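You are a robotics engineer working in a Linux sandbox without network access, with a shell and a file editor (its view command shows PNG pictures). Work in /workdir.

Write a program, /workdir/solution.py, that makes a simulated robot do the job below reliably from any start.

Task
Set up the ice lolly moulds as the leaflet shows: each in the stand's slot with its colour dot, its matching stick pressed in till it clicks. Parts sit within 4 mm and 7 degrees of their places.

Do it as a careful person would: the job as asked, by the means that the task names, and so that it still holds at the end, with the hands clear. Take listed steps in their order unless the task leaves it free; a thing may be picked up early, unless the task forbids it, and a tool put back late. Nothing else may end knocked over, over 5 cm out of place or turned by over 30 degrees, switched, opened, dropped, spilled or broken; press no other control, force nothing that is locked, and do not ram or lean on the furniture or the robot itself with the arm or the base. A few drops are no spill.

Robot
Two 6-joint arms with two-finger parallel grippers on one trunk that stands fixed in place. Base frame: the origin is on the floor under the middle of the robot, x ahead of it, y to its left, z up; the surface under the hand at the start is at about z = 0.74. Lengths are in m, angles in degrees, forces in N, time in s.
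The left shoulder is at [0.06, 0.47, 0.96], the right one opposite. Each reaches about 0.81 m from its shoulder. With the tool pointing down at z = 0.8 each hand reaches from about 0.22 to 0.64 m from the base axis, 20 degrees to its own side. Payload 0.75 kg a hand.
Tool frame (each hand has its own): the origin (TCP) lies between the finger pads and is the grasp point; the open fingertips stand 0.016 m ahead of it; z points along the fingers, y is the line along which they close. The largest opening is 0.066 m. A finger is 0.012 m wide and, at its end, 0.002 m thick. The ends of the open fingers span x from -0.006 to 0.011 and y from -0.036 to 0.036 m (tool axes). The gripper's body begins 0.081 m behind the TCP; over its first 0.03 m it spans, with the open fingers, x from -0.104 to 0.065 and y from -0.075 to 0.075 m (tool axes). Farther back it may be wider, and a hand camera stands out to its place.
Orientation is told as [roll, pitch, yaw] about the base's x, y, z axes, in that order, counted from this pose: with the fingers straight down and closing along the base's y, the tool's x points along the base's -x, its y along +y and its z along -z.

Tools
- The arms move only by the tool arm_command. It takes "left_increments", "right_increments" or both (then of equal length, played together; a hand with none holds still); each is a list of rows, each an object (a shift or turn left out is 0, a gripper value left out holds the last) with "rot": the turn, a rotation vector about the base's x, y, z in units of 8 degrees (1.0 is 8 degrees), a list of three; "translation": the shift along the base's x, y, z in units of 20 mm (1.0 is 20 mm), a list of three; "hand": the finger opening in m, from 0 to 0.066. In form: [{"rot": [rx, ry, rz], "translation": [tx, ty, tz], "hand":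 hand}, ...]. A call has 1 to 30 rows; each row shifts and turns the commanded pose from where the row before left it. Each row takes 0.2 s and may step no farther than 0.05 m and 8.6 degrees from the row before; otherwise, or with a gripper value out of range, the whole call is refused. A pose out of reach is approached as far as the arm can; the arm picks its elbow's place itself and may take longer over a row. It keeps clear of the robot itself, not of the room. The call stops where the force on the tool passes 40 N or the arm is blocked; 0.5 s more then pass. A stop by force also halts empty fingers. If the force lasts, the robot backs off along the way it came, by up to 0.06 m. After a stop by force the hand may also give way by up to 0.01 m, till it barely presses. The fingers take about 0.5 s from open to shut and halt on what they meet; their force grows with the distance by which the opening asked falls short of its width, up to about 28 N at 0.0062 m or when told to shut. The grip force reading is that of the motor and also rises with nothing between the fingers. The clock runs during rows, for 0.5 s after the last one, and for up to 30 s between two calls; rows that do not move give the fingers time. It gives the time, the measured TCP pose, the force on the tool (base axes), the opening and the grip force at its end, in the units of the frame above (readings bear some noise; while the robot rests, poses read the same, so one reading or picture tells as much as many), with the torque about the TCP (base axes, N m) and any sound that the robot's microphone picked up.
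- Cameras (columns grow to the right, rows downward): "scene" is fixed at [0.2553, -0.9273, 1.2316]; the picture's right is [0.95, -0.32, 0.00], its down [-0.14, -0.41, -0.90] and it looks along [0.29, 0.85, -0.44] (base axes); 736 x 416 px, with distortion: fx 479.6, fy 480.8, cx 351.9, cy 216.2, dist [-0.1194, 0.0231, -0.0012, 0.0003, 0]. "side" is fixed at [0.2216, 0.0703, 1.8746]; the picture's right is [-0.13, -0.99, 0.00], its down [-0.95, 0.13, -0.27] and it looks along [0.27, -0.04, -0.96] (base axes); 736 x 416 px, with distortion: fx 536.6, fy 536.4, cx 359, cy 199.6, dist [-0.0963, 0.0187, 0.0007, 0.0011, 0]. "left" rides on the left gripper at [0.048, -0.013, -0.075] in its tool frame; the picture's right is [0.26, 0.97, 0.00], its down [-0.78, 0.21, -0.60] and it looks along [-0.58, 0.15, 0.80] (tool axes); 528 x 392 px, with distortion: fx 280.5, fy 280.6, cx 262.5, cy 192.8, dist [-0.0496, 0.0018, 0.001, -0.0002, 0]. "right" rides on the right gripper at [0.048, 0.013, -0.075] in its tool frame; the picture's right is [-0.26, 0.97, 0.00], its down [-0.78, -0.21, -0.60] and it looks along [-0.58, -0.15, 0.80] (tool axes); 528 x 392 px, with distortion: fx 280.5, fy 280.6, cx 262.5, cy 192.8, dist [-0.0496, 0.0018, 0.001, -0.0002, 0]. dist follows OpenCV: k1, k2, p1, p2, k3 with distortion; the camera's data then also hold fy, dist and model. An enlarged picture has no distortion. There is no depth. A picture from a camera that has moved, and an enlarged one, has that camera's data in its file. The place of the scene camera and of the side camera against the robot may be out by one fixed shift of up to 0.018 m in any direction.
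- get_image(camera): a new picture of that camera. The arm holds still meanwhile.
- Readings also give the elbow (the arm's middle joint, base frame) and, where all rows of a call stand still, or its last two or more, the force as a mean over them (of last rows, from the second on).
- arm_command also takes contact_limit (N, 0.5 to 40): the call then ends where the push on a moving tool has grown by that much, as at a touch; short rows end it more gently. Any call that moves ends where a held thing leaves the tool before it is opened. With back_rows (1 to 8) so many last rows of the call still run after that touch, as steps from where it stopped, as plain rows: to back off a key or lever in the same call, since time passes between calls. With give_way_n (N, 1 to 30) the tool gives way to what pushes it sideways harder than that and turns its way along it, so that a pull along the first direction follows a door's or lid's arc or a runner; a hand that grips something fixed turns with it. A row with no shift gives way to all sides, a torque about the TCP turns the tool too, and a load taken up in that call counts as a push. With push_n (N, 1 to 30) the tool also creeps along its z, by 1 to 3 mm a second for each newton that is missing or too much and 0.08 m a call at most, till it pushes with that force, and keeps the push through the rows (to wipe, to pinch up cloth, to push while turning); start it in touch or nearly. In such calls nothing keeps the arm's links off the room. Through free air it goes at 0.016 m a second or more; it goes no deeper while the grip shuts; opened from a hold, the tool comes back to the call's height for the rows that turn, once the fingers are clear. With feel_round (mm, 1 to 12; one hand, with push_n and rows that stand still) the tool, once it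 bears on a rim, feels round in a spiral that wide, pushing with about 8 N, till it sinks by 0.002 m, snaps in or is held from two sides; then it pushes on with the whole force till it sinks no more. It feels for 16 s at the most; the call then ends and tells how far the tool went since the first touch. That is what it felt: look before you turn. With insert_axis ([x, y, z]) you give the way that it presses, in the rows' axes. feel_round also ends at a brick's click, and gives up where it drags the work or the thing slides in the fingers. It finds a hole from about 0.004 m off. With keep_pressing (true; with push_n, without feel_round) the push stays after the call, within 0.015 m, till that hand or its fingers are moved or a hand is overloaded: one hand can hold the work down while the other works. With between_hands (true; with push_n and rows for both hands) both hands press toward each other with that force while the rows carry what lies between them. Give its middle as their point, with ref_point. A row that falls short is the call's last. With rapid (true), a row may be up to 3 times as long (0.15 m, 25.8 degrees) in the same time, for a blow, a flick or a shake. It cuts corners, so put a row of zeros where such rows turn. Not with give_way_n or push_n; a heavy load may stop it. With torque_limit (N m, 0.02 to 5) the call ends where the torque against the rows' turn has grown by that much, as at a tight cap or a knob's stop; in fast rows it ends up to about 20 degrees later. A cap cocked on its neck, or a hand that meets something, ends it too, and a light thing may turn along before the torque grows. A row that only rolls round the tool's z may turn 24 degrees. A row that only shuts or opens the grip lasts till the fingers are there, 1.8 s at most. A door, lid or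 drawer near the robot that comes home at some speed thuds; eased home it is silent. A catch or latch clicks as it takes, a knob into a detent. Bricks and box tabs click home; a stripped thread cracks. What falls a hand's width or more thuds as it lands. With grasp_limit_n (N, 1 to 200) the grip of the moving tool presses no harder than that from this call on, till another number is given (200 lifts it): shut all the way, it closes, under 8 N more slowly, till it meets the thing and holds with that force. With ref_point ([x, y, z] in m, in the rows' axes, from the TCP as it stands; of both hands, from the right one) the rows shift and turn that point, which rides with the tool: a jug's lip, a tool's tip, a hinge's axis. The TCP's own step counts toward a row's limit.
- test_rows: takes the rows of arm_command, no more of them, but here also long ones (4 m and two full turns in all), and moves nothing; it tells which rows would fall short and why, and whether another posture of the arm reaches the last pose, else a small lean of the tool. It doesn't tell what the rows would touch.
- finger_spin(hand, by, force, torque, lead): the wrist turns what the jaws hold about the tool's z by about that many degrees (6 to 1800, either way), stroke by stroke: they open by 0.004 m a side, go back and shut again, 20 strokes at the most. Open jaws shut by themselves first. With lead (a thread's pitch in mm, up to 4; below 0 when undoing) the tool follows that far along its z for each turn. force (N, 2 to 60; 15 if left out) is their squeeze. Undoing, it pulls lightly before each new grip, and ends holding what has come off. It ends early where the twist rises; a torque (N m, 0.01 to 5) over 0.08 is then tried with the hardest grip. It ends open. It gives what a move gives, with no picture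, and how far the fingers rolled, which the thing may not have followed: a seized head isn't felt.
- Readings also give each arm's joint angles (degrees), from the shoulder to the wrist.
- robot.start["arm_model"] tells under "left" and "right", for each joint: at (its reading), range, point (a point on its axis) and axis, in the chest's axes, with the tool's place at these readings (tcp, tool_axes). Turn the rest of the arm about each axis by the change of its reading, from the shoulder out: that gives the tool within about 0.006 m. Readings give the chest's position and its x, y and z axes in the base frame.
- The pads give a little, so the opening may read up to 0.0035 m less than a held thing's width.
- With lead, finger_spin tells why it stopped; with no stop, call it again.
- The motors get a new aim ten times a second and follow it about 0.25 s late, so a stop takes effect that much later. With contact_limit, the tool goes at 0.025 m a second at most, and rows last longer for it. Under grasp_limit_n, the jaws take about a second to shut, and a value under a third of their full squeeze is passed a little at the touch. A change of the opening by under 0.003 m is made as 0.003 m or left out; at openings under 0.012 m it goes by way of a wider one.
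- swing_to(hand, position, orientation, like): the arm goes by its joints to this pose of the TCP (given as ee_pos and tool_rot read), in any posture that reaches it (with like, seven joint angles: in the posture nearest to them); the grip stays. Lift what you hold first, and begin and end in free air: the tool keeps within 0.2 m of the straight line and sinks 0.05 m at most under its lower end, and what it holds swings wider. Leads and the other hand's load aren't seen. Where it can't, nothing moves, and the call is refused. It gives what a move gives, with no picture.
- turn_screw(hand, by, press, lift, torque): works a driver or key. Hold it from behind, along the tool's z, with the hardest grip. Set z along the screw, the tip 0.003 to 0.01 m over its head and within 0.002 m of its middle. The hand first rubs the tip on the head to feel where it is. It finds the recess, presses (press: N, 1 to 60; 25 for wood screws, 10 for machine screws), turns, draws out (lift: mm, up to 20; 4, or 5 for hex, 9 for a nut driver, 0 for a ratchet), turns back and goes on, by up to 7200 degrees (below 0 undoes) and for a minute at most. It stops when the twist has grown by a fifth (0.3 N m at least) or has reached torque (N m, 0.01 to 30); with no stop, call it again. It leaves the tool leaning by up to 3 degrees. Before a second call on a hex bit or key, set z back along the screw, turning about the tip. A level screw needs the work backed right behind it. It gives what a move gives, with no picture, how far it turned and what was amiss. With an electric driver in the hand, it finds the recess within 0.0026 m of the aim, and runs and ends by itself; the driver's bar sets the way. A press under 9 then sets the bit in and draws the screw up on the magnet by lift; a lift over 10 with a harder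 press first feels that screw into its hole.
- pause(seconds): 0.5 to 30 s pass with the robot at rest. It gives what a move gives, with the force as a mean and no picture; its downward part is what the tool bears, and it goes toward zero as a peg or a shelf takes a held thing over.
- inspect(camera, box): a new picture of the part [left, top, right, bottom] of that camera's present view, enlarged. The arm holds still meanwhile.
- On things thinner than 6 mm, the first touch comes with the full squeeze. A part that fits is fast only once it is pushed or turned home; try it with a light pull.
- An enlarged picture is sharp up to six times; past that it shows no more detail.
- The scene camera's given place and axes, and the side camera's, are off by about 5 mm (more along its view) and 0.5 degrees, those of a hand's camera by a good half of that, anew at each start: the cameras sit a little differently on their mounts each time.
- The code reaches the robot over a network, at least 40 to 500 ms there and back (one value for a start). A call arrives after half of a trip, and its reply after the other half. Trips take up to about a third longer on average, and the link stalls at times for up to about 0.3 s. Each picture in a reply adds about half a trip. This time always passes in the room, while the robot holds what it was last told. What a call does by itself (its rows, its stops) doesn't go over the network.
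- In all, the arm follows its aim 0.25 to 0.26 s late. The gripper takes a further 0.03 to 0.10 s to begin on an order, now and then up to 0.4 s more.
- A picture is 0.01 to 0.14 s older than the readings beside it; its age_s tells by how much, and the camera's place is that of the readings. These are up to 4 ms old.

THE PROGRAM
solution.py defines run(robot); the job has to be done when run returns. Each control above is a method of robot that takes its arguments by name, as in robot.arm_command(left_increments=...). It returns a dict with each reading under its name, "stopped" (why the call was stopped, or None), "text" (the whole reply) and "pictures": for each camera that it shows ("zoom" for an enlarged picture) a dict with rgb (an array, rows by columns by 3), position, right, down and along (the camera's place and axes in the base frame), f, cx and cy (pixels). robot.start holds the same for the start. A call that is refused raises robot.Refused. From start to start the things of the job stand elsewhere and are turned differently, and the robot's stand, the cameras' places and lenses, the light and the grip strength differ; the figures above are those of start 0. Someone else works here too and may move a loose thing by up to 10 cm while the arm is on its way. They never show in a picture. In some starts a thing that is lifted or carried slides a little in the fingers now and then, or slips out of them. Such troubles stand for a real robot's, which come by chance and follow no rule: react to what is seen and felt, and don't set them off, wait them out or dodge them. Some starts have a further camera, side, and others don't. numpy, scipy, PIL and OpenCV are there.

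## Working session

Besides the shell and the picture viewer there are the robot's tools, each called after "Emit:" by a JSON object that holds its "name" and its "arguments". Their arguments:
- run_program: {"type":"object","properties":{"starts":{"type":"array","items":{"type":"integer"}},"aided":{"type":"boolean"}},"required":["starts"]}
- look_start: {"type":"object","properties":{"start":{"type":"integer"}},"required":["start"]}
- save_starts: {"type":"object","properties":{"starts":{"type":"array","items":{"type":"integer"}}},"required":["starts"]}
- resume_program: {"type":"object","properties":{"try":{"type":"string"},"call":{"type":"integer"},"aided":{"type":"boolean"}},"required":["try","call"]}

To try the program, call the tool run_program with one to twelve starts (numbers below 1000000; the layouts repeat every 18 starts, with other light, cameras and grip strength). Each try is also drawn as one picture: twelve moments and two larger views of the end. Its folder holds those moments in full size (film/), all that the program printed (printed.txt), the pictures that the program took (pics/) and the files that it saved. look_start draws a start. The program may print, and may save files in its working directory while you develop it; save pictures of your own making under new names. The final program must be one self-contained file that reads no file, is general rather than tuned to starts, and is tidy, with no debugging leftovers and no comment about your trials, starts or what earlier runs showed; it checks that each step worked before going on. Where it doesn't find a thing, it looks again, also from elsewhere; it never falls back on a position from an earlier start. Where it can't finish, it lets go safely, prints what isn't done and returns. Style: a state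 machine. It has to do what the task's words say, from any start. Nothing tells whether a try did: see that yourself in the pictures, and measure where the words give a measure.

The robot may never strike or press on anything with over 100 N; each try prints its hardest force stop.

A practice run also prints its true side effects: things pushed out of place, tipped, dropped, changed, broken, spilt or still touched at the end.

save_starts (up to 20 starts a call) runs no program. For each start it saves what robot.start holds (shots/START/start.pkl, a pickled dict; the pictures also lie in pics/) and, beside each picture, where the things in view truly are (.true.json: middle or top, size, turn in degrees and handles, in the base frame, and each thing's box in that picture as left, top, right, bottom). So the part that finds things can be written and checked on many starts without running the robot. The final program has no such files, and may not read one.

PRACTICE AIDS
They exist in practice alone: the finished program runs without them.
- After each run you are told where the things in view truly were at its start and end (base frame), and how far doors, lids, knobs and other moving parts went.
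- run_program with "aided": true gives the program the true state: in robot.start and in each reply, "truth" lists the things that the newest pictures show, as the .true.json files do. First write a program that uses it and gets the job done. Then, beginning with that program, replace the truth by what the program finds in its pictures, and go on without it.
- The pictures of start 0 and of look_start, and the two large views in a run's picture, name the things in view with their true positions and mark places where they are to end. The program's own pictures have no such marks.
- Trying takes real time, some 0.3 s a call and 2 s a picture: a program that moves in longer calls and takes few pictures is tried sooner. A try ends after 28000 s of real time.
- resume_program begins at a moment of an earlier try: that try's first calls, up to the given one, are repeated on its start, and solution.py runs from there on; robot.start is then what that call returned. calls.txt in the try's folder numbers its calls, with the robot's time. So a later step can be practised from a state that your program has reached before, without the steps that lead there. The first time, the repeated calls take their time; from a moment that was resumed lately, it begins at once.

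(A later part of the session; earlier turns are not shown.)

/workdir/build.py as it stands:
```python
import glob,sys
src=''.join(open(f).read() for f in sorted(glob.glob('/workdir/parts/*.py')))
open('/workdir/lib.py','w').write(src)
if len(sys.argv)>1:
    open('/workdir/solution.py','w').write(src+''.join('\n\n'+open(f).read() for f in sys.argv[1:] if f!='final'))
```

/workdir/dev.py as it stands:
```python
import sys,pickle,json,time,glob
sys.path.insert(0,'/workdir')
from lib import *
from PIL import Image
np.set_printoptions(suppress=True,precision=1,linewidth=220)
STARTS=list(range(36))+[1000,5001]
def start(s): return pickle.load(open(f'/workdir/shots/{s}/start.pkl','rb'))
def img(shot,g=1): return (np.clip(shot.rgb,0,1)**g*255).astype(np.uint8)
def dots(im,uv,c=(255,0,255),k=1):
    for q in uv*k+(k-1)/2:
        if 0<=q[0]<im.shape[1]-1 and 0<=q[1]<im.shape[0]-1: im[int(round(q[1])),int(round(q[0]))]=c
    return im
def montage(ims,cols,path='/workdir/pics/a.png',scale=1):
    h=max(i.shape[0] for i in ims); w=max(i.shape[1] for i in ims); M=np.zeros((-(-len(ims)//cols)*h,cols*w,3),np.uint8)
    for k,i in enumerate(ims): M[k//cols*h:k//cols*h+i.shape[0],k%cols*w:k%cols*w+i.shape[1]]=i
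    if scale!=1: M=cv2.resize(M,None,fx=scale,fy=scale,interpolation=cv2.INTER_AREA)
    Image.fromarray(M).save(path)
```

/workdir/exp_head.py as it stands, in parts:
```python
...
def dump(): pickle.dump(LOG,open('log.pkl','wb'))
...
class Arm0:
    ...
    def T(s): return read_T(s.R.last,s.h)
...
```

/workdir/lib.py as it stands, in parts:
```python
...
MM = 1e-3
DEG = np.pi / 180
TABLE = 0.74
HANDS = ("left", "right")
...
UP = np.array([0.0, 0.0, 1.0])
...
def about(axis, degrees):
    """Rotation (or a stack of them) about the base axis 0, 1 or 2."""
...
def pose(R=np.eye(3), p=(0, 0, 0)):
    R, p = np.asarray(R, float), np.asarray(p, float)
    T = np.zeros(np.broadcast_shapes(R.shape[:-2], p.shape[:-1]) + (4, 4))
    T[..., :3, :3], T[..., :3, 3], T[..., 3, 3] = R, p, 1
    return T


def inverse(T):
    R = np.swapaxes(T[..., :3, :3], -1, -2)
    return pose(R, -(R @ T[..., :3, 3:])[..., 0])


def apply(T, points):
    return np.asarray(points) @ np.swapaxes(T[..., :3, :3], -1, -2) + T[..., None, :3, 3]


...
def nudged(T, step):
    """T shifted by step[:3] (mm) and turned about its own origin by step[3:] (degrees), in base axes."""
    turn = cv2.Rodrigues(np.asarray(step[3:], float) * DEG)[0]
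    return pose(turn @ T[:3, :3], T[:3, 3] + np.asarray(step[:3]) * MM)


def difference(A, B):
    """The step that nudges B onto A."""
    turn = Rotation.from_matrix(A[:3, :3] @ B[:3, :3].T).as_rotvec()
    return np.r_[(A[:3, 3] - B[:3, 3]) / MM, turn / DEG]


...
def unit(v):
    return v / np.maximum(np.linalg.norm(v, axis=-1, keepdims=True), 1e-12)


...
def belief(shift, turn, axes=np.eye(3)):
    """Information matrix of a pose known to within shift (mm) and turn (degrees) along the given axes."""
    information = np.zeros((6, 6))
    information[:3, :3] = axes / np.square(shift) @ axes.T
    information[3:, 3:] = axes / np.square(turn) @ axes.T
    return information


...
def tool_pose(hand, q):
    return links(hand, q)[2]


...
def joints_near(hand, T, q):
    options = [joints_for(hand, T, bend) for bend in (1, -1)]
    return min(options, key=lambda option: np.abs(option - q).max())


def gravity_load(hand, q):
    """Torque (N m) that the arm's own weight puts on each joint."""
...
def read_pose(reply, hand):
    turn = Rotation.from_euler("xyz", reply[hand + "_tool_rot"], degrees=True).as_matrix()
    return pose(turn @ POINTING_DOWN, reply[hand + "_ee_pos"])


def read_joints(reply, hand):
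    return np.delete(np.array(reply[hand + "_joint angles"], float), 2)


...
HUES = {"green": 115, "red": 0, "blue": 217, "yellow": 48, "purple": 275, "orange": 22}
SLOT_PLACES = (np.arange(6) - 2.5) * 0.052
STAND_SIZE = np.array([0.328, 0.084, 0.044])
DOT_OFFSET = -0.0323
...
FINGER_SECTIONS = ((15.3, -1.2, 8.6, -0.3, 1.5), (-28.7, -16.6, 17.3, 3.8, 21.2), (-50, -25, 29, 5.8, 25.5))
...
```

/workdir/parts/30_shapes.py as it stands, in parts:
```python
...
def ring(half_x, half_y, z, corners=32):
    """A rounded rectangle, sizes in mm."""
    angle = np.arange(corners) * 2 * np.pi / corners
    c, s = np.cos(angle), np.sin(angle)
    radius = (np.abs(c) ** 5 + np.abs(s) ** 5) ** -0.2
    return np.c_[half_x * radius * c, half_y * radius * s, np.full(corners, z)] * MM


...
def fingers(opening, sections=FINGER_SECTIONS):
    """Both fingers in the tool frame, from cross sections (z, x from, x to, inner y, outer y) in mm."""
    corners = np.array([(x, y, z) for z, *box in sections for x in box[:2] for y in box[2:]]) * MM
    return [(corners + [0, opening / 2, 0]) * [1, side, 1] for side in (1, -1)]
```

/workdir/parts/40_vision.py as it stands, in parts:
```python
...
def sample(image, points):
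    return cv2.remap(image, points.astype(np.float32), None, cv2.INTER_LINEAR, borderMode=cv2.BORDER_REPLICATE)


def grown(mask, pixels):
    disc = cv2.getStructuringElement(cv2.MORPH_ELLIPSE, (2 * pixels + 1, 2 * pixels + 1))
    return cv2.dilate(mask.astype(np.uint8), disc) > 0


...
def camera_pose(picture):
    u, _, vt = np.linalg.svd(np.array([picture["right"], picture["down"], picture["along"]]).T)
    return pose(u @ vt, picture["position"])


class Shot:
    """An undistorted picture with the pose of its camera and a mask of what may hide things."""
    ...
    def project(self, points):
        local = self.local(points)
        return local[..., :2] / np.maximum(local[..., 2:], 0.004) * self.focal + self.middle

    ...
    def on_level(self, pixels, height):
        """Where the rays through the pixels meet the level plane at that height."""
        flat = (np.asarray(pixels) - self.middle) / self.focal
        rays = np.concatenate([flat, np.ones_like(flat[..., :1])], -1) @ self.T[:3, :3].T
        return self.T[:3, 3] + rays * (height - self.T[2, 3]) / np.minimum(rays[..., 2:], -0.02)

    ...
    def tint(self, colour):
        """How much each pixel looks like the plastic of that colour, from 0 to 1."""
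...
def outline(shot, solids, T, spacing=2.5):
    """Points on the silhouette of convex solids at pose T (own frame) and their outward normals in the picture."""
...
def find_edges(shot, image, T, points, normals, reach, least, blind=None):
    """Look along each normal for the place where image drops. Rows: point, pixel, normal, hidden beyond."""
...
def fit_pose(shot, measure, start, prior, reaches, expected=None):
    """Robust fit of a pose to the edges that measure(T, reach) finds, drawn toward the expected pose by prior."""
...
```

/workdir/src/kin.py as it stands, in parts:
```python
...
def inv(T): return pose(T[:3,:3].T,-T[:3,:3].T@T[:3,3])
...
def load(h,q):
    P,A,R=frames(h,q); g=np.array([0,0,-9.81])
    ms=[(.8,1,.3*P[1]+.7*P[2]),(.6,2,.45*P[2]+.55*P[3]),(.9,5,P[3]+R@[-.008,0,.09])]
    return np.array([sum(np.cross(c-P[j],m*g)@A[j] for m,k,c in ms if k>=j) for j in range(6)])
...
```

```bash
cd /workdir && cat >> parts/40_vision.py <<'E'


def finger_fit(shot, opening):
    """Pose of the tool from its fingers' edges; the shot's camera pose is to be given in the tool frame."""
    darkness, nothing = -np.log(shot.value + 0.05), np.zeros_like(shot.blind)

    def measure(T, reach):
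        points, normals = outline(shot, fingers(opening, FINGER_SECTIONS[:2]), T)
        ends = points[:, 2] > -0.012
        return find_edges(shot, darkness, T, points[ends], normals[ends], reach, 0.2, nothing)

    starts = [pose(p=np.array(shift) * MM) for shift in itertools.product((-3, 3), (-2, 2), (0,))]
    return max((fit_pose(shot, measure, start, belief([3] * 3, [0.25] * 3), (12, 8, 5, 3, 3), np.eye(4))
                for start in starts), key=lambda fit: fit.support)


def level_edges(shot, image, T, points, outward, reach, least, blind=None):
    """find_edges for points on level edges, whose outward directions are given in the thing's frame."""
    pixels = shot.project(apply(T, points))
    along = shot.project(apply(T, points + np.cross(UP, outward) * 1e-4)) - pixels
    normals = unit(along[:, ::-1] * [1, -1])
    normals *= np.sign(((shot.project(apply(T, points + outward * 1e-4)) - pixels) * normals).sum(1))[:, None]
    edges = find_edges(shot, image, T, points, normals, reach, least, blind)
    return edges[edges[:, 7] == 0]


def rectangle_rim(half_x, half_y, z):
    """Points round a level rectangle and their outward directions."""
    points, outward = [], []
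    for way in np.array([[1.0, 0, 0], [-1, 0, 0], [0, 1, 0], [0, -1, 0]]):
        half = np.array([half_x, half_y, 0])
        along = np.cross(UP, way) * half
        share = np.linspace(-0.94, 0.94, int(np.linalg.norm(along) / 0.003))
        points.append(way * half + share[:, None] * along + z * UP)
        outward.append(np.tile(way, (len(share), 1)))
    return np.vstack(points), np.vstack(outward)


def circle(radius, count=16):
    return about(2, np.arange(count) * 360 / count)[:, :, 0] * radius


def facing(shot, T, points, outward):
    """Cosine between each outward direction and the way to the camera."""
    return (unit(apply(inverse(T), shot.T[None, :3, 3]) - points) * outward).sum(1)


def dots_in(shot):
    """Small coloured spots on white: (colour, pixel)."""
    found = []
    for colour in HUES:
        count, labels, stats, centres = cv2.connectedComponentsWithStats((shot.tint(colour) > 0.5).astype(np.uint8))
        for k in range(1, count):
            width, height, area = stats[k, 2:]
            if 12 < area < 2500 and area > 0.5 * width * height:
                around = centres[k] + circle(1)[None, :, :2] * (np.array([width, height]) / 2 + 2.5)
                if np.median(sample(shot.saturation, around)) < 0.22 and np.median(sample(shot.value, around)) > 0.3:
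                    found.append((colour, centres[k]))
    return found


def dot_row(shot):
    """The stand's row of dots, if at least four show: their colours, their pixels and their places."""
    dots = dots_in(shot)
    places = np.array([shot.on_level(pixel, TABLE + STAND_SIZE[2]) for _, pixel in dots]).reshape(-1, 3)
    best = {}
    for first, second in itertools.permutations(range(len(dots)), 2):
        pitch = places[second] - places[first]
        if pitch[1] < 0 and abs(np.linalg.norm(pitch) - 0.052) < 0.009:
            row = [first, second]
            while len(row) < 6:
                miss = np.linalg.norm(places - (2 * places[row[-1]] - places[row[-2]]), axis=1)
                if miss.min() > 0.007 or dots[miss.argmin()][0] in [dots[k][0] for k in row]:
                    break
                row.append(miss.argmin())
            best = max(best, row, key=len)
    return [(dots[k][0], places[k]) for k in best] if len(best) >= 4 else []


def stand_fit(shot, order, start, prior, wide=False):
    """Pose of the stand's top from its dots, slots and edges."""
    white = cv2.GaussianBlur(np.log(shot.rgb.min(2) + 0.08), (0, 0), 0.6)
    plastic = grown(np.maximum.reduce([shot.tint(colour) for colour in HUES]) > 0.5, 1) | shot.blind
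    slot = ring(14.95, 22.9, 0)
    into_slot = unit(np.cross(UP, np.roll(slot, -1, 0) - np.roll(slot, 1, 0)))
    slots = np.vstack([slot + [x, 0, 0] for x in SLOT_PLACES])
    into_slots = np.tile(into_slot, (6, 1))
    rim, outward = rectangle_rim(*STAND_SIZE[:2] / 2, 0)
    dots = np.c_[SLOT_PLACES, np.full(6, DOT_OFFSET), np.zeros(6)]

    def measure(T, reach):
        near, far = facing(shot, T, slots, into_slots) < -0.03, facing(shot, T, rim, outward) < -0.03
        edges = [level_edges(shot, white, T, slots[near], into_slots[near], reach, 0.05, plastic),
                 level_edges(shot, white, T, rim[far], outward[far], reach, 0.05, plastic)]
        for colour, dot in zip(order, dots):
            blind = plastic & ~grown(shot.tint(colour) > 0.5, 1) if reach < 0 else shot.blind
            edges.append(level_edges(shot, shot.tint(colour), T, dot + circle(0.0062), circle(1), reach, 0.35, blind))
        return np.vstack(edges)

    starts = [start]
    if wide:
        seen = dots_in(shot)
        pairs = [(dot, pixel) for colour, dot in zip(order, dots) for name, pixel in seen if name == colour
                 and np.linalg.norm(shot.on_level(pixel, start[2, 3]) - apply(start, dot[None])[0]) < 0.045]
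        if len(pairs) >= 2:
            points, pixels = map(np.array, zip(*pairs))
            drawn = np.linalg.cholesky(prior).T
            step = least_squares(lambda x: np.r_[(shot.project(apply(nudged(start, x), points)) - pixels).ravel(),
                                                 drawn @ x], np.zeros(6), loss="soft_l1").x
            hinge = nudged(start, step) @ pose(p=(0, DOT_OFFSET, 0))
            starts += [hinge @ pose(about(0, tip)) @ pose(p=(0, -DOT_OFFSET, 0)) for tip in (-3, 0, 3)]
    return max((fit_pose(shot, measure, T, prior, (6, 4, 3, 2.5), start) for T in starts), key=lambda fit: fit.support)
E
sed -i 's/            blind = plastic & ~grown(shot.tint(colour) > 0.5, 1) if reach < 0 else shot.blind\n//' parts/40_vision.py
python - <<'E'
p='/workdir/parts/40_vision.py'; s=open(p).read()
s=s.replace("            blind = plastic & ~grown(shot.tint(colour) > 0.5, 1) if reach < 0 else shot.blind\n","").replace("circle(1), reach, 0.35, blind))","circle(1), reach, 0.35))").replace("best = {}","best = []")
open(p,'w').write(s)
E
python build.py; cat > t9.py <<'E'
from dev import *
data={}; ims=[]
for S in (0,10,12,15):
    log=pickle.load(open(f'runs/010_start{S}/log.pkl','rb'))
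    st=[t for t in log[0][2]['truth'] if t['name']=='lolly stand'][0]
    Ts=pose(about(2,st['yaw']),np.array(st['centre'])+[0,0,.022])
    for h in HANDS:
        given=inverse(read_pose(log[0][2],h))@camera_pose(log[0][2]['pictures'][h])
        sh=Shot(log[0][2]['pictures'][h]); sh.T=given; f=finger_fit(sh,.066); mount=inverse(f.T)@given
        print(S,h,'mount',difference(f.T,np.eye(4)),f.support)
        for i,(n,k,r) in enumerate(log):
            if h not in r.get('pictures',{}): continue
            sh=Shot(r['pictures'][h]); Tr=sh.T@inverse(given); sh.T=Tr@mount
            q=joints_near(h,Tr,read_joints(log[max(i-1,0)][2],h)); t0=time.time()
            f=stand_fit(sh,list(HUES),Ts,belief([20]*3,[3]*3),True)
            if f.support<40: continue
            true=Ts@inverse(f.T)@Tr; dq=joints_near(h,true,q)-q
            print(h[0],i,q,'rt',Rotation.from_matrix(Tr[:3,:3].T@true[:3,:3]).as_rotvec()/DEG,'tcp',difference(true,Tr)[:3],f.support,len(dot_row(sh)),'sd',np.sqrt(np.diag(np.linalg.inv(f.information+1e-6*np.eye(6))))[3:].max().round(2),'dq',dq)
            qprev=read_joints([x[2] for x in log[:max(i-1,1)] if h+'_ee_pos' in x[2]][-1],h)
            data.setdefault(S,[]).append(dict(h=h,q=q,Z=inverse(Tr)@f.T,H=f.information,Ts=Ts,i=i,qprev=qprev))
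            if S==15 and h=='right':
                im=img(sh); P=np.vstack([ring(14.95,22.9,0)+[x,0,0] for x in SLOT_PLACES]+[rectangle_rim(.164,.042,0)[0]]); ims.append(dots(im,sh.project(apply(f.T,P))))
pickle.dump(data,open('calib.pkl','wb')); montage(ims,3)
E
python t9.py | cut -c1-190
```

```text
0 left mount [-5.9 -0.3  3.2 -0.1  0.1  0.2] 156
l 0 [43.4 19.2 81.8  0.1 79.5 43.3] rt [ 1.7  2.1 -4. ] tcp [-2.8  5.6 -3. ] 58 0 sd 1.68 dq [-1.5 -0.8  1.9  2.7 -0.8  2. ]
l 9 [ 63.8  35.9  64.8 -23.9  61.9  69.6] rt [-1.2  2.3 -4.8] tcp [ 2.5 11.5 -7.1] 200 6 sd 0.32 dq [-1.3 -0.4  1.4  2.2  0.5  2.9]
l 11 [57.2 38.1 56.2 -4.6 59.7 93.3] rt [-1.4  1.6 -4.8] tcp [ 2.2  9.6 -4.3] 186 5 sd 0.48 dq [-1.4 -0.7  1.6  2.6  0.2  2.3]
l 13 [ 58.   38.3  74.6 -13.9  34.7  23.4] rt [ 0.1  1.4 -5.9] tcp [ 6.7 13.1 -5.3] 180 5 sd 0.24 dq [-1.6 -0.5  1.4  2.2 -0.   2.9]
l 15 [56.8 47.8 46.7 -1.7 55.8 90. ] rt [-1.2  1.4 -5. ] tcp [ 3.9  9.8 -3.9] 160 4 sd 0.46 dq [-1.4 -0.7  1.6  2.5  0.2  2.3]
l 17 [48.2 46.4 51.2 -2.3 72.1  6.2] rt [ 2.2  1.  -4.5] tcp [ 0.7  7.8 -1.2] 142 4 sd 0.38 dq [-1.4 -0.8  1.6  2.7 -0.1  2.3]
l 19 [53.7 47.  40.7 -7.  79.1 19.1] rt [ 1.8  1.7 -4. ] tcp [ 0.3  8.6 -3. ] 191 6 sd 0.38 dq [-1.3 -1.3  2.7  2.6 -0.6  2.3]
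l 21 [42.4 21.5 97.9 39.5 30.5 21.1] rt [ 0.9  0.4 -6. ] tcp [5.9 8.4 1.3] 189 4 sd 0.39 dq [-1.7 -0.3  0.6  3.3  0.7  1.7]
l 23 [  58.7    9.3  127.1 -101.7   23.5  -30.3] rt [ 2.7  1.  -5.9] tcp [11.6 19.3 -2.9] 242 5 sd 0.39 dq [-2.2 -0.4  1.   1.2  0.8  3.6]
l 25 [  74.2   55.8   45.3  -50.5   61.4 -130.6] rt [ 0.4 -3.3 -4.3] tcp [  9.   15.6 -11.6] 145 0 sd 0.43 dq [-1.5 -0.8  2.5  2.2  0.1  3.4]
0 right mount [-1.9  1.9  1.7  0.   0.  -0.2] 174
r 0 [51.6 14.9 76.5  0.  89.2 51.5] rt [ 0.1 -2.5  3. ] tcp [-2.9  3.9 -3.5] 137 4 sd 0.74 dq [ 1.6 -0.7  1.7 -2.1 -2.3  4.7]
r 28 [ 40.7  -0.8  84.5   5.  102.8  56.2] rt [-0.  -0.2  2.7] tcp [ 9.3 -2.8  2.7] 55 0 sd 3.22 dq [-1.2  1.  -1.7 -0.3  0.7  1.5]
r 30 [ 33.2  13.5  65.6  -1.  100.3  48.3] rt [ 0.6 -1.4  3.5] tcp [2.1 4.5 2.5] 78 0 sd 3.01 dq [ 1.1  0.7 -1.5 -1.5  0.4  4.3]
r 34 [ 47.9  20.  101.    0.6  26.3   6.9] rt [ 0.8 -1.5  1.8] tcp [-4.   5.2  0.7] 189 5 sd 0.26 dq [ 1.4 -0.2  0.8 -4.3 -1.9  6.9]
r 36 [ 61.3  14.3 121.8 -75.2  39.7 -51.7] rt [1.8 0.  1.9] tcp [-8.6  7.9 -2.3] 219 6 sd 0.29 dq [ 1.5  0.1  0.7 -2.1 -0.5  5. ]
r 38 [  56.7   22.4   84.9  -26.9   54.6 -134.5] rt [0.3 2.1 2.2] tcp [-5.8  6.  -0.8] 197 5 sd 0.51 dq [ 1.4 -0.5  1.6 -2.6 -2.   5.3]
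r 40 [37.7 16.1 98.7 24.1 39.8 61.4] rt [-0.6 -1.8  2. ] tcp [-3.1  2.6 -1.7] 172 4 sd 0.49 dq [ 1.4 -0.5  1.2 -2.7 -2.4  5.1]
r 42 [49.  17.  94.  -8.7 45.  23.7] rt [ 0.8 -1.9  2.1] tcp [-3.7  5.3  0.1] 222 6 sd 0.32 dq [ 1.5 -0.3  1.  -3.2 -1.8  5.7]
r 44 [  56.1   20.    92.3  -31.4   50.3 -126. ] rt [0.5 2.1 2.2] tcp [-6.2  6.4 -0.6] 220 6 sd 0.42 dq [ 1.5 -0.4  1.5 -2.8 -1.8  5.7]
r 46 [  28.9    8.2  110.4   28.    34.5 -127.9] rt [0.7 1.4 2. ] tcp [-3.3  2.3  0.4] 174 4 sd 0.7 dq [ 1.2 -0.8  1.2 -1.9 -2.2  4.5]
r 48 [ 33.5   7.9 107.5   7.8  43.9  -7.3] rt [ 1.6 -1.2  2.2] tcp [-2.4  3.4  0.9] 179 6 sd 0.5 dq [ 1.5 -0.7  1.  -2.9 -1.8  5.7]
r 50 [ 35.7  24.8  80.    1.   63.9 -98.5] rt [0.5 0.8 2.6] tcp [0.9 4.  0.6] 194 4 sd 1.02 dq [ 0.6  0.2 -0.4 -0.9 -0.4  3.6]
10 left mount [-1.6  1.2 -0.7 -0.1 -0.1  0.2] 174
l 0 [59.9 12.3 71.9  0.1 96.5 59.8] rt [ 0.2  1.8 -1.4] tcp [-3.1  3.  -3.1] 124 4 sd 1.03 dq [-0.6 -0.4  1.2  1.7 -0.   0.9]
l 3 [ 32.7  -6.2  91.5   4.2 102.5  48.3] rt [ 0.9  1.2 -1.1] tcp [-6.5 -1.3 -0.1] 40 0 sd 6.63 dq [-0.1 -0.8  1.   1.5 -0.1  1.3]
l 9 [ 62.2  38.9  58.6 -20.3  74.4  77.5] rt [-0.7  2.  -2.2] tcp [ 0.6  5.1 -4.3] 176 6 sd 0.36 dq [-0.9  0.1  0.2  1.9  0.6  0.9]
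l 11 [  37.1   25.    75.4    5.3   70.5 -128.3] rt [-1.1 -1.7 -2.6] tcp [1.3 2.6 0.6] 151 6 sd 1.78 dq [-1.2 -0.   0.   2.4  0.3  0.6]
l 13 [ 78.2  25.8  96.1 -57.7  70.2 -83.1] rt [ 1.4 -1.3 -2. ] tcp [ 2.6 10.7 -6.9] 193 6 sd 0.29 dq [-0.8 -0.1  1.3  0.9 -0.   2.1]
l 15 [  38.9   32.6   59.     9.4   77.3 -123.3] rt [-1.  -1.9 -2.4] tcp [2.7 2.8 1.3] 162 6 sd 2.05 dq [-1.3  0.3 -0.5  2.4  0.6  0.7]
l 17 [  54.2   38.8   62.7  -14.    69.3 -116.5] rt [-0.6 -1.  -2.5] tcp [-0.4  4.9 -2.2] 169 6 sd 0.94 dq [-0.7 -0.9  1.9  1.3 -1.2  1.6]
l 19 [ 54.6  19.7  95.5 -21.4  53.4  72.1] rt [-0.5  1.7 -2.9] tcp [-0.2  6.4 -3.5] 124 4 sd 0.35 dq [-1.  -0.1  0.4  1.9  0.3  0.9]
l 21 [ 40.6   7.1 116.5  -6.2  30.3 -89.3] rt [-0.1 -0.2 -3.6] tcp [ 0.8  6.  -2.2] 174 6 sd 0.71 dq [-1.  -0.3  1.   1.1 -0.9  1.8]
l 23 [ 31.9  17.1  90.4  17.8  57.  163.6] rt [-2.1  0.5 -3. ] tcp [2.3 2.5 1.6] 162 6 sd 1.98 dq [-1.4  0.1 -0.   3.   0.5  0.1]
l 25 [  53.    31.3   77.5   -9.2   49.5 -150.3] rt [-0.7 -0.2 -2.9] tcp [ 0.5  5.8 -2.1] 135 4 sd 1.47 dq [-0.7 -0.8  1.8  1.2 -1.3  1.6]
10 right mount [-4.4 -0.8  4.2  0.1 -0.  -0.1] 159
r 0 [50.6  9.6 80.7 -0.1 90.4 50.5] rt [-1.1  1.5 -1.6] tcp [-4.1 -0.1  1.3] 101 0 sd 1.22 dq [-0.5 -0.4  0.4  1.9  0.2 -2. ]
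r 28 [ 40.5  -0.8  84.4   4.9 103.1  56.3] rt [-0.1  1.2 -1.4] tcp [-9.2  5.9  7.6] 72 0 sd 2.3 dq [ 1.1 -0.1 -1.3  1.2  1.8  0.1]
r 34 [  67.5   20.5  100.5  -52.4   34.1 -115.3] rt [-0.2 -0.6  0. ] tcp [ 2.1 -7.8 -1.8] 176 5 sd 0.5 dq [-0.7 -0.7  1.2  0.5 -0.4 -0.7]
r 36 [ 45.8  24.7  83.6   1.4  54.  -14.3] rt [-1.3 -0.3 -0.6] tcp [-1.4 -2.2  1.2] 142 0 sd 0.59 dq [-0.6 -0.5  0.6  1.8 -0.  -2.3]
r 38 [47.2 45.1 47.1  7.5 76.7 72.6] rt [-0.9  1.1 -1.4] tcp [-2.1 -2.   2. ] 127 0 sd 0.81 dq [-0.4 -1.4  2.4  1.5 -1.4 -2.4]
r 40 [ 77.7  40.5  67.6 -42.   67.6  86.7] rt [ 0.3  2.  -0.8] tcp [ 1.5 -5.4 -1.5] 210 6 sd 0.28 dq [-0.8 -0.6  0.6  2.1 -0.  -2.3]
r 42 [ 34.7  21.  105.1  56.1  35.8  -9.5] rt [-1.3 -0.6 -0.4] tcp [ 2.8 -2.2  4.4] 176 5 sd 0.37 dq [-0.7 -0.5  0.5  2.4  0.2 -2.9]
r 44 [56.3 45.4 54.5 -0.3 54.5 86.6] rt [-0.3  1.1 -0.7] tcp [ 0.4 -2.9  1.7] 152 0 sd 0.43 dq [-0.6 -0.8  1.2  1.8 -0.6 -2.3]
r 46 [  44.5   39.1   66.     3.    65.3 -162. ] rt [ 2.  -0.8 -0.8] tcp [-0.  -3.   1.9] 150 5 sd 0.72 dq [-1.1 -0.4  0.5  2.6  0.3 -2.9]
r 48 [ 64.5  26.4  90.2 -32.6  44.8  65. ] rt [-0.3  1.2 -0.2] tcp [ 1.1 -5.1 -1. ] 197 6 sd 0.29 dq [-0.8 -0.5  0.5  2.  -0.1 -2.3]
r 50 [  51.1   36.4   63.7   -3.5   63.  -154.6] rt [ 1.6 -0.5 -0.8] tcp [-0.8 -4.1  1. ] 187 5 sd 0.94 dq [-0.9 -1.   1.6  2.2 -0.8 -2.6]
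12 left mount [ 3.7 -1.3 -6.9  0.1  0.  -0.2] 199
l 0 [42.  13.1 80.6  0.  86.9 42. ] rt [-0.9 -0.3 -0.3] tcp [-2.1  0.  -1.7] 54 0 sd 2.12 dq [ 0.6 -0.1  0.4 -0.8 -0.   0.9]
l 5 [25.8  7.2 74.2 -0.6 98.1 40.8] rt [-1.  -0.1 -0.3] tcp [-3.8 -0.7  1.3] 86 0 sd 1.32 dq [ 0.8 -0.2  0.  -0.8  0.7  0.9]
l 9 [ 55.   22.5  89.8 -33.   49.4  77.1] rt [-1.  -0.8  0.3] tcp [-0.6 -0.4 -1.3] 182 0 sd 0.32 dq [ 0.6  0.5 -0.3 -1.5  1.   1.3]
l 11 [27.9 26.6 90.  33.3 40.5 26.7] rt [-0.4 -0.1  0.5] tcp [-2.7 -0.6 -2.2] 130 0 sd 0.47 dq [ 0.4 -0.1  0.5 -0.6 -0.4  0.1]
l 13 [ 48.4  26.6  91.3 -11.3  23.6   9. ] rt [-0.7  0.4  0.5] tcp [-0.7 -0.  -2.9] 179 4 sd 0.29 dq [ 0.4  0.3 -0.  -2.2  0.3  1.9]
l 15 [ 46.2  33.5  67.8 -15.6  66.6  50. ] rt [-1.  -0.5  0.1] tcp [-1.5  0.4 -1.2] 156 0 sd 0.36 dq [ 0.5  0.1  0.2 -1.3  0.3  1. ]
l 17 [  68.2   44.4   57.   -47.9   69.1 -116.1] rt [1.2 0.4 0.2] tcp [-0.6 -0.2 -1.5] 237 6 sd 0.31 dq [ 0.4  0.9 -0.9 -1.   1.2  0.4]
l 19 [  41.5   48.9   40.     9.4   67.3 -111.1] rt [1.  0.1 0. ] tcp [-0.3  1.1 -1.8] 142 4 sd 1.16 dq [ 0.1  0.7 -1.3 -0.6  1.4  0.3]
l 21 [  40.5   21.9   99.6   -3.5   22.4 -150.5] rt [ 0.7 -0.3  0.5] tcp [-1.5 -0.3 -2.5] 177 5 sd 0.55 dq [ 0.4  0.3 -0.1 -1.9  0.5  1.6]
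l 23 [ 54.2  32.9  63.7 -18.   67.1  39.4] rt [-1.1 -0.3  0.2] tcp [-1.1  0.4 -1.8] 228 6 sd 0.33 dq [ 0.5  0.2  0.2 -1.3  0.3  0.9]
l 25 [  60.2   38.3   58.6  -34.    68.3 -122. ] rt [1.2 0.4 0.2] tcp [-1.4 -0.1 -1.9] 248 6 sd 0.37 dq [ 0.5  0.6 -0.4 -1.2  0.9  0.8]
12 right mount [ 1.9  1.9 -2.3  0.1  0.1 -0.1] 185
r 0 [45.3 25.8 71.7 -0.1 83.3 45.3] rt [-3.4 -0.7 -2.5] tcp [-6.   8.9  0.6] 118 4 sd 0.86 dq [ 0.5 -1.7  2.6  1.9 -3.8 -2.3]
r 30 [ 33.3  13.3  65.9  -0.9 100.1  48. ] rt [-3.4 -0.2 -3.6] tcp [-4.6  7.2  5.4] 159 4 sd 0.84 dq [ 0.1 -1.8  1.6  2.2 -2.4 -3.1]
r 34 [  52.4   32.8   70.3  -19.2   47.9 -161.9] rt [ 2.4  2.3 -1.5] tcp [-6.   0.4  3.4] 174 5 sd 0.67 dq [-0.3 -2.4  4.1  1.9 -4.6 -2.7]
r 36 [41.3 35.  58.2 -1.7 73.1  5.5] rt [-2.5 -3.  -2.5] tcp [-4.7  3.8  3.9] 198 5 sd 0.46 dq [-0.2 -2.9  4.8  2.5 -5.1 -3.6]
r 38 [ 37.8  45.2  51.9  23.8  57.  156.5] rt [ 1.1  3.4 -1.8] tcp [ 2.2 -2.2  8.3] 218 6 sd 0.94 dq [-0.9 -2.3  4.   4.  -3.8 -5.4]
r 40 [ 34.7  15.2  98.6   8.3  39.4 -22.7] rt [-0.  -3.6 -1.3] tcp [-1.1 -0.2  7.4] 179 4 sd 0.45 dq [-0.5 -2.   2.8  3.1 -3.9 -4.2]
r 42 [ 67.1  26.   94.3 -53.4  56.9 107.1] rt [-1.6  2.3 -1.6] tcp [-10.1   1.1  -5.5] 211 0 sd 0.33 dq [ 0.3 -1.1  2.   1.8 -2.5 -1.8]
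r 44 [ 58.8  24.1  94.7 -50.5  43.8 -79.3] rt [ 2.4 -2.  -1.2] tcp [-9.1 -0.8 -2.4] 217 6 sd 0.35 dq [-0.2 -1.8  3.   1.4 -3.5 -1.8]
r 46 [ 64.5  23.4 106.8 -74.7  45.9 -76.5] rt [ 1.7 -2.2 -1.2] tcp [-10.   -3.8  -6.2] 188 6 sd 0.73 dq [ 0.1 -1.4  2.2  1.8 -2.4 -1.9]
r 48 [  64.    47.    47.4  -35.1   63.5 -109.1] rt [ 3.4 -1.2 -1.9] tcp [-8.7  0.  -0.8] 170 5 sd 0.62 dq [-0.1 -3.6  6.5  1.7 -5.3 -1.4]
r 50 [ 48.6  30.8  87.1 -17.4  31.8  16.9] rt [-1.6 -2.7 -1. ] tcp [-4.3  1.5  5. ] 190 4 sd 0.24 dq [-0.2 -1.8  3.   1.2 -4.3 -2. ]
15 left mount [-0.4 -1.9 -5.2  0.3  0.  -0.7] 164
l 0 [50.1  6.8 80.6 -0.  93.3 50.1] rt [ 1.2 -0.4 -1.2] tcp [-6.5 -4.7  7.5] 130 4 sd 0.81 dq [ 0.9 -0.8 -0.3  0.5 -0.   2.1]
l 3 [ 32.6  -6.1  91.5   4.3 102.6  48.3] rt [ 1.2  0.2 -0.8] tcp [-0.2 -4.   7.6] 50 0 sd 3.32 dq [ 0.1  0.  -1.5  1.   0.7  1.2]
l 5 [25.8  7.2 74.4 -0.7 97.9 40.8] rt [ 0.7 -0.3 -1.3] tcp [-4.9 -6.3  9.3] 73 0 sd 2.71 dq [ 1.  -0.5 -1.1  0.3  0.9  2.3]
l 9 [ 24.3  13.7 121.1  85.1  34.1  83.6] rt [ 0.9  0.8 -1. ] tcp [0.1 6.9 5.8] 133 5 sd 0.77 dq [-0.7 -1.5  1.2  0.6 -0.3  0.2]
l 11 [ 38.9  10.5 116.4 -11.2  29.4  30.4] rt [ 0.7 -0.8 -1.6] tcp [-7.5 -2.6  6.5] 180 5 sd 0.3 dq [ 0.9 -1.7  1.3 -0.1 -0.5  2.5]
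l 13 [46.  44.4 50.3 -4.1 83.1 50.7] rt [ 1.2 -0.4 -1.3] tcp [-5.1 -4.7  8.1] 157 5 sd 0.53 dq [ 0.6 -1.4  1.1  0.4 -0.8  1.8]
l 15 [ 40.6  13.2 106.4  -1.6  38.   14.6] rt [ 0.7 -0.9 -1.5] tcp [-7.4 -1.6  6.8] 204 6 sd 0.31 dq [ 0.7 -1.8  1.5  0.2 -0.8  2. ]
l 17 [45.3 23.9 76.2  1.2 65.1 -2.3] rt [ 0.4 -1.4 -1.3] tcp [-8.6 -0.6  6.7] 130 4 sd 0.61 dq [ 0.6 -2.2  2.5  0.3 -1.6  1.8]
l 19 [ 17.9   6.1 124.3  49.1  31.9 -79.6] rt [-0.4 -0.9 -1.3] tcp [-6.9  3.6  5.3] 170 4 sd 0.36 dq [-0.4 -2.1  2.   1.5 -0.3 -0.2]
l 21 [ 50.6   2.7 127.6 -60.9  18.4 -84.6] rt [ 0.   0.4 -1.7] tcp [-6.2  3.7  5.4] 174 6 sd 0.41 dq [ 0.6 -1.8  1.2 -0.1  0.8  2.1]
l 23 [46.3 50.2 40.3  2.7 83.3 60.3] rt [ 1.3 -0.1 -1.2] tcp [-3.8 -3.4  9. ] 154 6 sd 0.61 dq [ 0.3 -1.7  1.5  0.6 -1.1  1.5]
l 25 [ 51.3  47.3  51.7 -10.2  77.4  65. ] rt [ 1.2  0.  -1.4] tcp [-4.9 -5.4  7.9] 177 6 sd 0.35 dq [ 0.5 -1.1  0.5  0.5 -0.5  1.7]
15 right mount [ 0.2  2.5  2.2  0.  -0.  -0. ] 174
r 0 [60.5 17.1 64.6  0.  99.1 60.4] rt [ 1.7 -2.8 -2. ] tcp [ 3.3 10.7  7.4] 67 0 sd 1.96 dq [ 1.8  3.  -5.9 -3.4  3.  -1. ]
r 34 [  66.8   20.6  102.8  -65.6   28.4 -117.3] rt [ 0.7  2.7 -5.9] tcp [-12.1  14.3   4.4] 182 5 sd 0.44 dq [ 1.9  0.3 -0.2 -4.6 -0.4 -0.5]
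r 36 [  59.7   42.    50.2  -17.4   72.  -157.9] rt [-2.6  2.6 -4.1] tcp [-3.   6.6  4.2] 159 5 sd 0.9 dq [ 1.7 -0.2  0.6 -4.1 -1.3 -1.1]
r 38 [  66.8   23.5   98.1  -56.5   28.4 -132.8] rt [ 0.1  2.5 -5.9] tcp [-11.1  14.2   4.9] 154 5 sd 0.5 dq [ 1.9  0.4 -0.5 -4.2 -0.3 -1. ]
r 40 [ 59.6  38.5  58.9 -13.8  64.2  23.9] rt [ 2.2 -2.6 -4.6] tcp [-5.   9.4  3.1] 163 4 sd 0.37 dq [ 2.   0.1  0.  -4.1 -1.1 -0.9]
r 42 [  47.8   48.9   43.5   10.5   66.2 -102.9] rt [-0.5  1.9 -4.2] tcp [-2.1  4.8 -2.1] 174 0 sd 0.95 dq [ 1.2  0.9 -1.5 -2.6  0.4 -2. ]
r 44 [ 79.6  39.1  81.7 -61.8  50.4 110.5] rt [-3.1 -2.4 -4.6] tcp [-13.3  17.3   6.8] 234 0 sd 0.36 dq [ 1.9  0.7 -1.3 -3.5 -0.4 -1.6]
r 46 [  59.4   47.5   42.7  -16.    74.1 -155.1] rt [-2.6  2.9 -4. ] tcp [-3.8  6.2  3.5] 175 5 sd 0.81 dq [ 1.8 -0.6  1.4 -4.3 -1.8 -0.9]
r 48 [ 66.7  44.6  46.4 -22.6  82.1  59.8] rt [ 0.4 -4.1 -3.4] tcp [-3.9  9.6  4.1] 227 6 sd 0.37 dq [ 1.9  0.5 -0.5 -4.  -0.9 -1. ]
r 50 [51.4 43.8 60.5  1.7 55.2 83.2] rt [-1.  -3.1 -5.4] tcp [-4.   8.6 -0.1] 129 0 sd 0.4 dq [ 2.   0.1  0.2 -4.5 -1.6 -0.9]
```

View /workdir/pics/a.png

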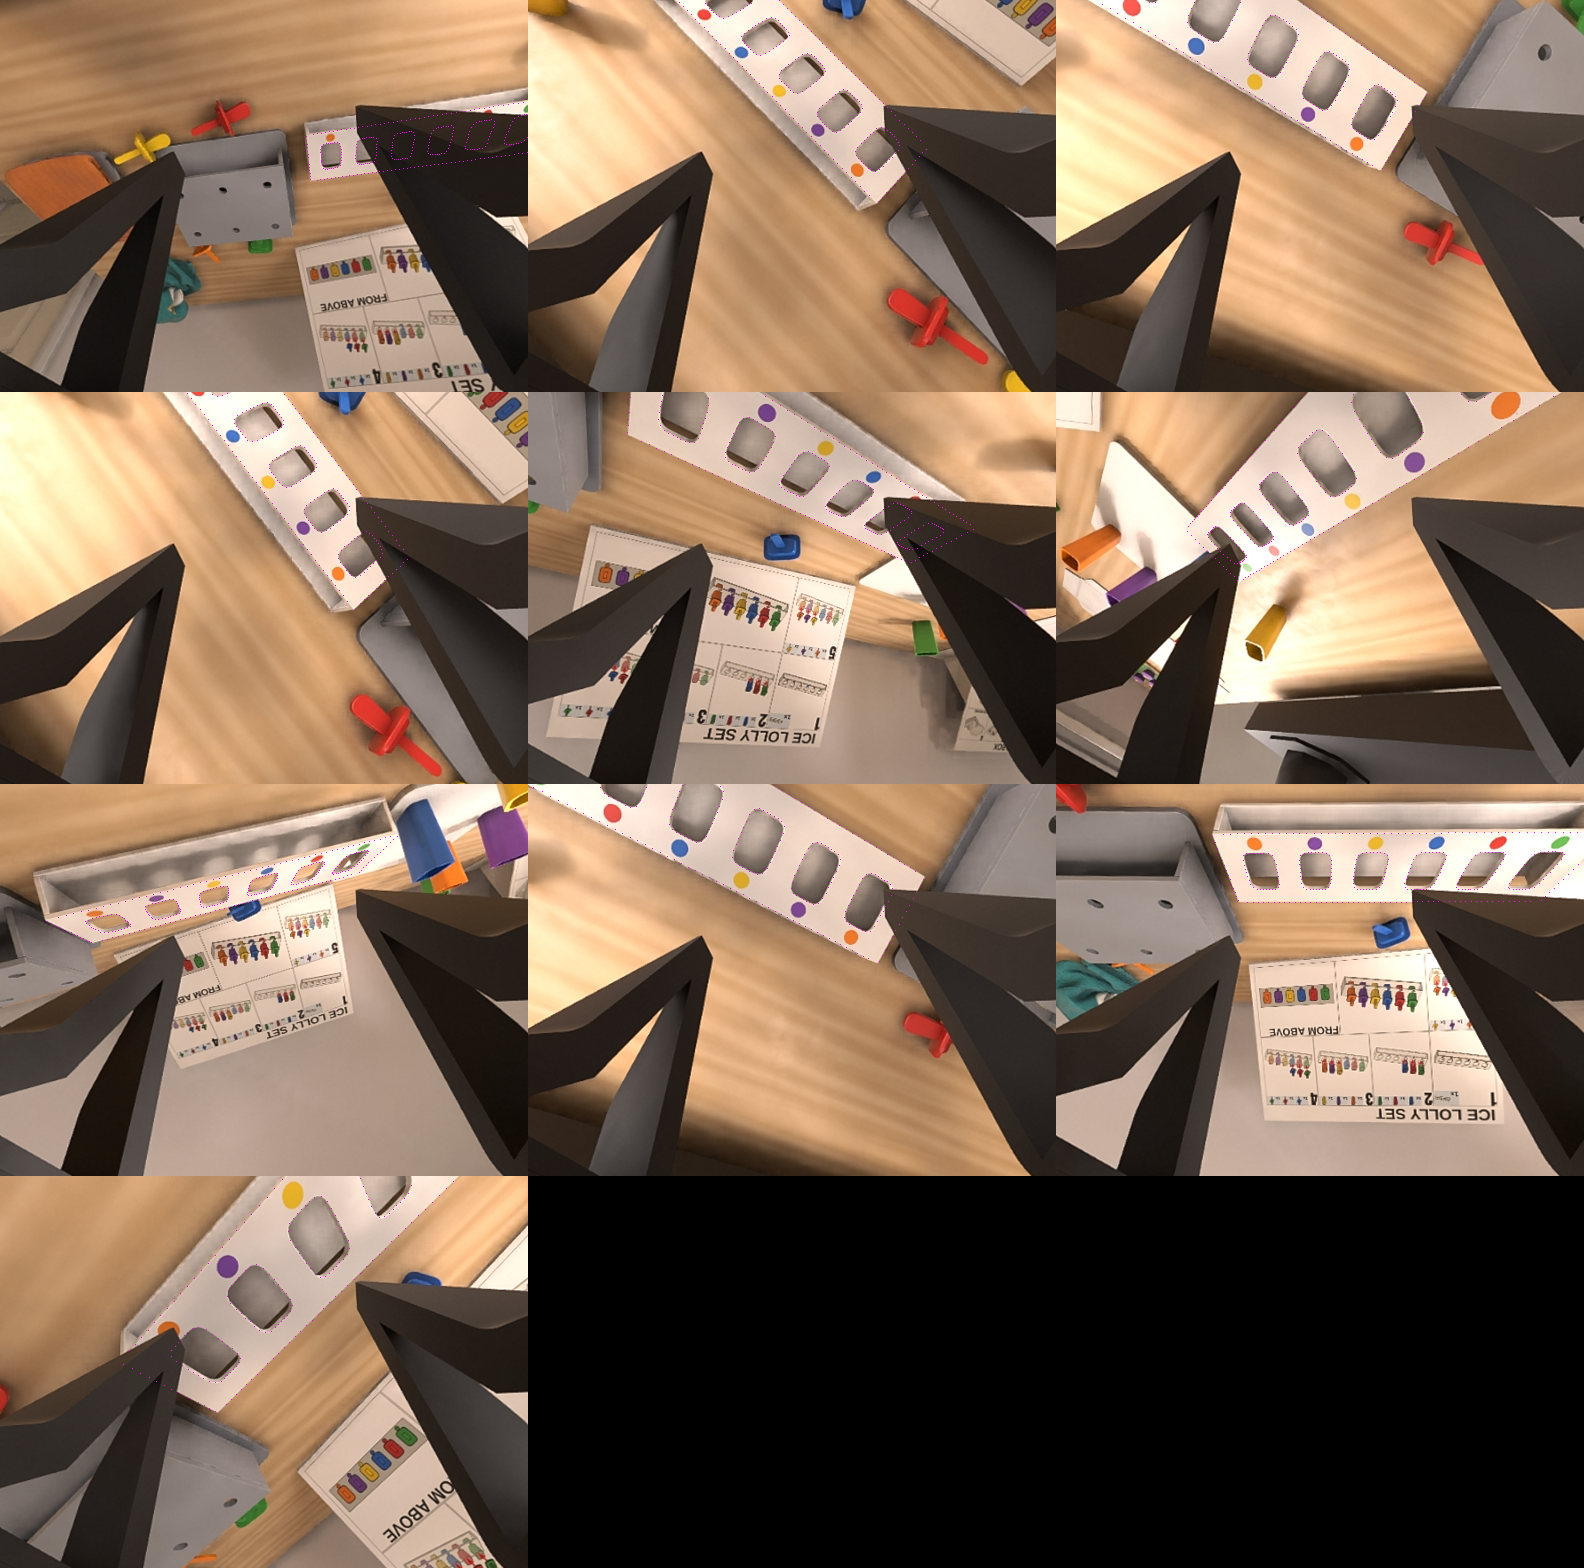

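```bash
cd /workdir && cat > t10.py <<'E'
from dev import *
np.set_printoptions(precision=2)
data=pickle.load(open('calib.pkl','rb'))
def fit(D,terms,slack=(.7,.15)):
    n=18
    sig=np.r_[[1.5,1.5,2,2.5,2.5,3],np.array([1e-3,.2,.3,.6,.6,1e-3])*('load' in terms)+1e-6,np.array([.7,.7,1,.3,.3,.3])*('mount' in terms)+1e-6]
    sig=np.r_[sig,np.full(6,.3 if 'back' in terms else 1e-6)]; n=len(sig)
    for d in D: d['G']=gravity_load(d['h'],d['q']); d['Q']=d['H']@np.linalg.inv(np.eye(6)+np.diag([slack[0]**2]*3+[slack[1]**2]*3)@d['H']); w,V=np.linalg.eigh((d['Q']+d['Q'].T)/2); d['W']=(V*np.sqrt(np.maximum(w,0))).T
    def err(x):
        S=nudged(D[0]['Ts'],[x[0],x[1],0,0,0,x[2]]); out=[]
        for d in D:
            p=x[3+n*HANDS.index(d['h']):][:n]
            T=tool_pose(d['h'],d['q']+p[:6]+p[6:12]*d['G']+p[18:24]*np.sign(d['q']-d['qprev']))@nudged(np.eye(4),p[12:18])
            out.append(difference(T@d['Z'],S))
        return np.array(out)
    o=least_squares(lambda x:np.r_[np.concatenate([d['W']@e for d,e in zip(D,err(x))]),x[3:]/np.r_[sig,sig]],np.zeros(3+2*n),loss='soft_l1',x_scale=np.r_[1,1,1,sig,sig])
    E=err(o.x); good=[np.linalg.eigvalsh(d['H'])[0]>2 for d in D]
    return o,E[good],n
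for S,D in data.items():
    for terms in ((),('load',),('mount',),('load','mount'),('load','mount','back')):
        o,E,n=fit(D,terms); print(S,terms,'cost',round(o.cost,1),'rms',np.sqrt((E**2).mean(0)),'stand',o.x[:3])
        if terms==('load','mount'):
            for k in (0,1): print('    ',o.x[3+n*k:][:18])
        if 'back' in terms:
            print('    back',o.x[3+18:][:6],o.x[3+n+18:])
E
python t10.py
```

```text
0 () cost 43.0 rms [0.76 0.67 0.74 0.2  0.57 0.13] stand [ 3.04 -0.45  0.35]
0 ('load',) cost 40.8 rms [0.67 0.7  0.68 0.21 0.56 0.14] stand [2.99 0.36 0.41]
0 ('mount',) cost 26.6 rms [0.38 0.48 0.41 0.1  0.58 0.08] stand [2.96 0.74 0.55]
0 ('load', 'mount') cost 24.9 rms [0.38 0.43 0.46 0.09 0.55 0.08] stand [3.06 0.49 0.55]
     [-2.02  0.15  0.24  3.47  1.25  1.93 -0.    0.01 -0.09 -0.3  -0.27 -0.    0.46 -0.16 -0.76 -0.17 -0.39 -0.02]
     [ 0.59 -0.09  0.41 -1.36 -1.31  3.17 -0.    0.04 -0.09 -0.03 -0.23  0.   -0.31 -0.08 -0.24  0.26 -0.14  0.02]
0 ('load', 'mount', 'back') cost 19.3 rms [0.41 0.26 0.41 0.13 0.43 0.08] stand [5.01 0.25 0.49]
    back [-0.05  0.06 -0.02  0.   -0.08 -0.01] [-0.02  0.01  0.04 -0.04  0.08  0.01]
10 () cost 36.5 rms [0.81 0.68 0.66 0.28 0.45 0.16] stand [-2.11  2.24  0.37]
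10 ('load',) cost 34.5 rms [0.94 0.57 0.68 0.29 0.38 0.14] stand [-1.4   1.33  0.31]
10 ('mount',) cost 18.3 rms [0.24 0.31 0.37 0.17 0.46 0.1 ] stand [-0.67  1.97  0.26]
10 ('load', 'mount') cost 16.1 rms [0.22 0.2  0.28 0.15 0.42 0.07] stand [-0.92  1.49  0.25]
     [-1.2  -0.62  1.11  2.28  0.37  0.85 -0.    0.05 -0.16 -0.19 -0.09 -0.    0.29  0.14 -0.33 -0.31  0.26 -0.01]
     [-0.57 -0.57 -0.07  1.94  0.23 -2.39  0.    0.    0.13  0.26 -0.04  0.   -0.28  0.33  1.03  0.01  0.06 -0.02]
10 ('load', 'mount', 'back') cost 13.9 rms [0.19 0.19 0.33 0.13 0.41 0.08] stand [-0.66  1.59  0.2 ]
    back [ 0.04  0.   -0.01  0.02 -0.06  0.01] [-0.02  0.03 -0.   -0.03  0.02  0.  ]
12 () cost 26.5 rms [0.43 0.62 0.47 0.12 0.29 0.11] stand [8.7  7.97 0.31]
12 ('load',) cost 23.5 rms [0.41 0.51 0.47 0.11 0.27 0.1 ] stand [8.26 6.75 0.24]
12 ('mount',) cost 12.9 rms [0.19 0.21 0.22 0.09 0.31 0.1 ] stand [8.02 8.45 0.34]
12 ('load', 'mount') cost 12.1 rms [0.22 0.21 0.23 0.08 0.29 0.1 ] stand [8.07 7.96 0.29]
     [-0.88  0.3  -0.52 -0.55  0.56 -0.41  0.    0.01  0.04 -0.13  0.15 -0.   -0.03 -0.02  0.03 -0.02 -0.17  0.  ]
     [-0.44  0.05 -0.69  2.82 -2.4  -4.03  0.    0.01  0.02  0.07 -0.12  0.   -0.12  1.07  0.41  0.12 -0.2  -0.02]
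12 ('load', 'mount', 'back') cost 11.5 rms [0.23 0.17 0.19 0.07 0.26 0.1 ] stand [8.51 7.48 0.23]
    back [-0.01 -0.01  0.03  0.07 -0.    0.03] [ 0.    0.   -0.    0.01  0.    0.01]
15 () cost 85.1 rms [1.19 1.37 0.56 0.19 0.22 0.11] stand [ 5.68 -0.19 -0.17]
15 ('load',) cost 64.5 rms [0.49 1.38 0.16 0.16 0.09 0.11] stand [ 4.76  1.27 -0.05]
15 ('mount',) cost 19.8 rms [0.14 0.37 0.34 0.04 0.1  0.1 ] stand [ 4.83 -1.07 -0.22]
15 ('load', 'mount') cost 18.4 rms [0.14 0.32 0.23 0.06 0.1  0.08] stand [ 5.45 -1.22 -0.22]
     [-0.16 -0.2   0.03  0.46 -0.38  0.8  -0.   -0.01 -0.08  0.31  0.26 -0.    1.45 -3.16 -3.89  0.32 -0.13 -0.01]
     [ 1.34  0.71 -0.58 -3.85 -0.79 -1.52 -0.   -0.02 -0.05  0.02  0.07  0.   -0.18  1.2   0.33 -0.13 -0.07 -0.01]
15 ('load', 'mount', 'back') cost 17.4 rms [0.14 0.29 0.23 0.06 0.1  0.07] stand [ 5.36 -1.51 -0.23]
    back [ 0.01  0.01 -0.01 -0.01 -0.03 -0.02] [-0.01 -0.03 -0.04 -0.03  0.    0.03]
```

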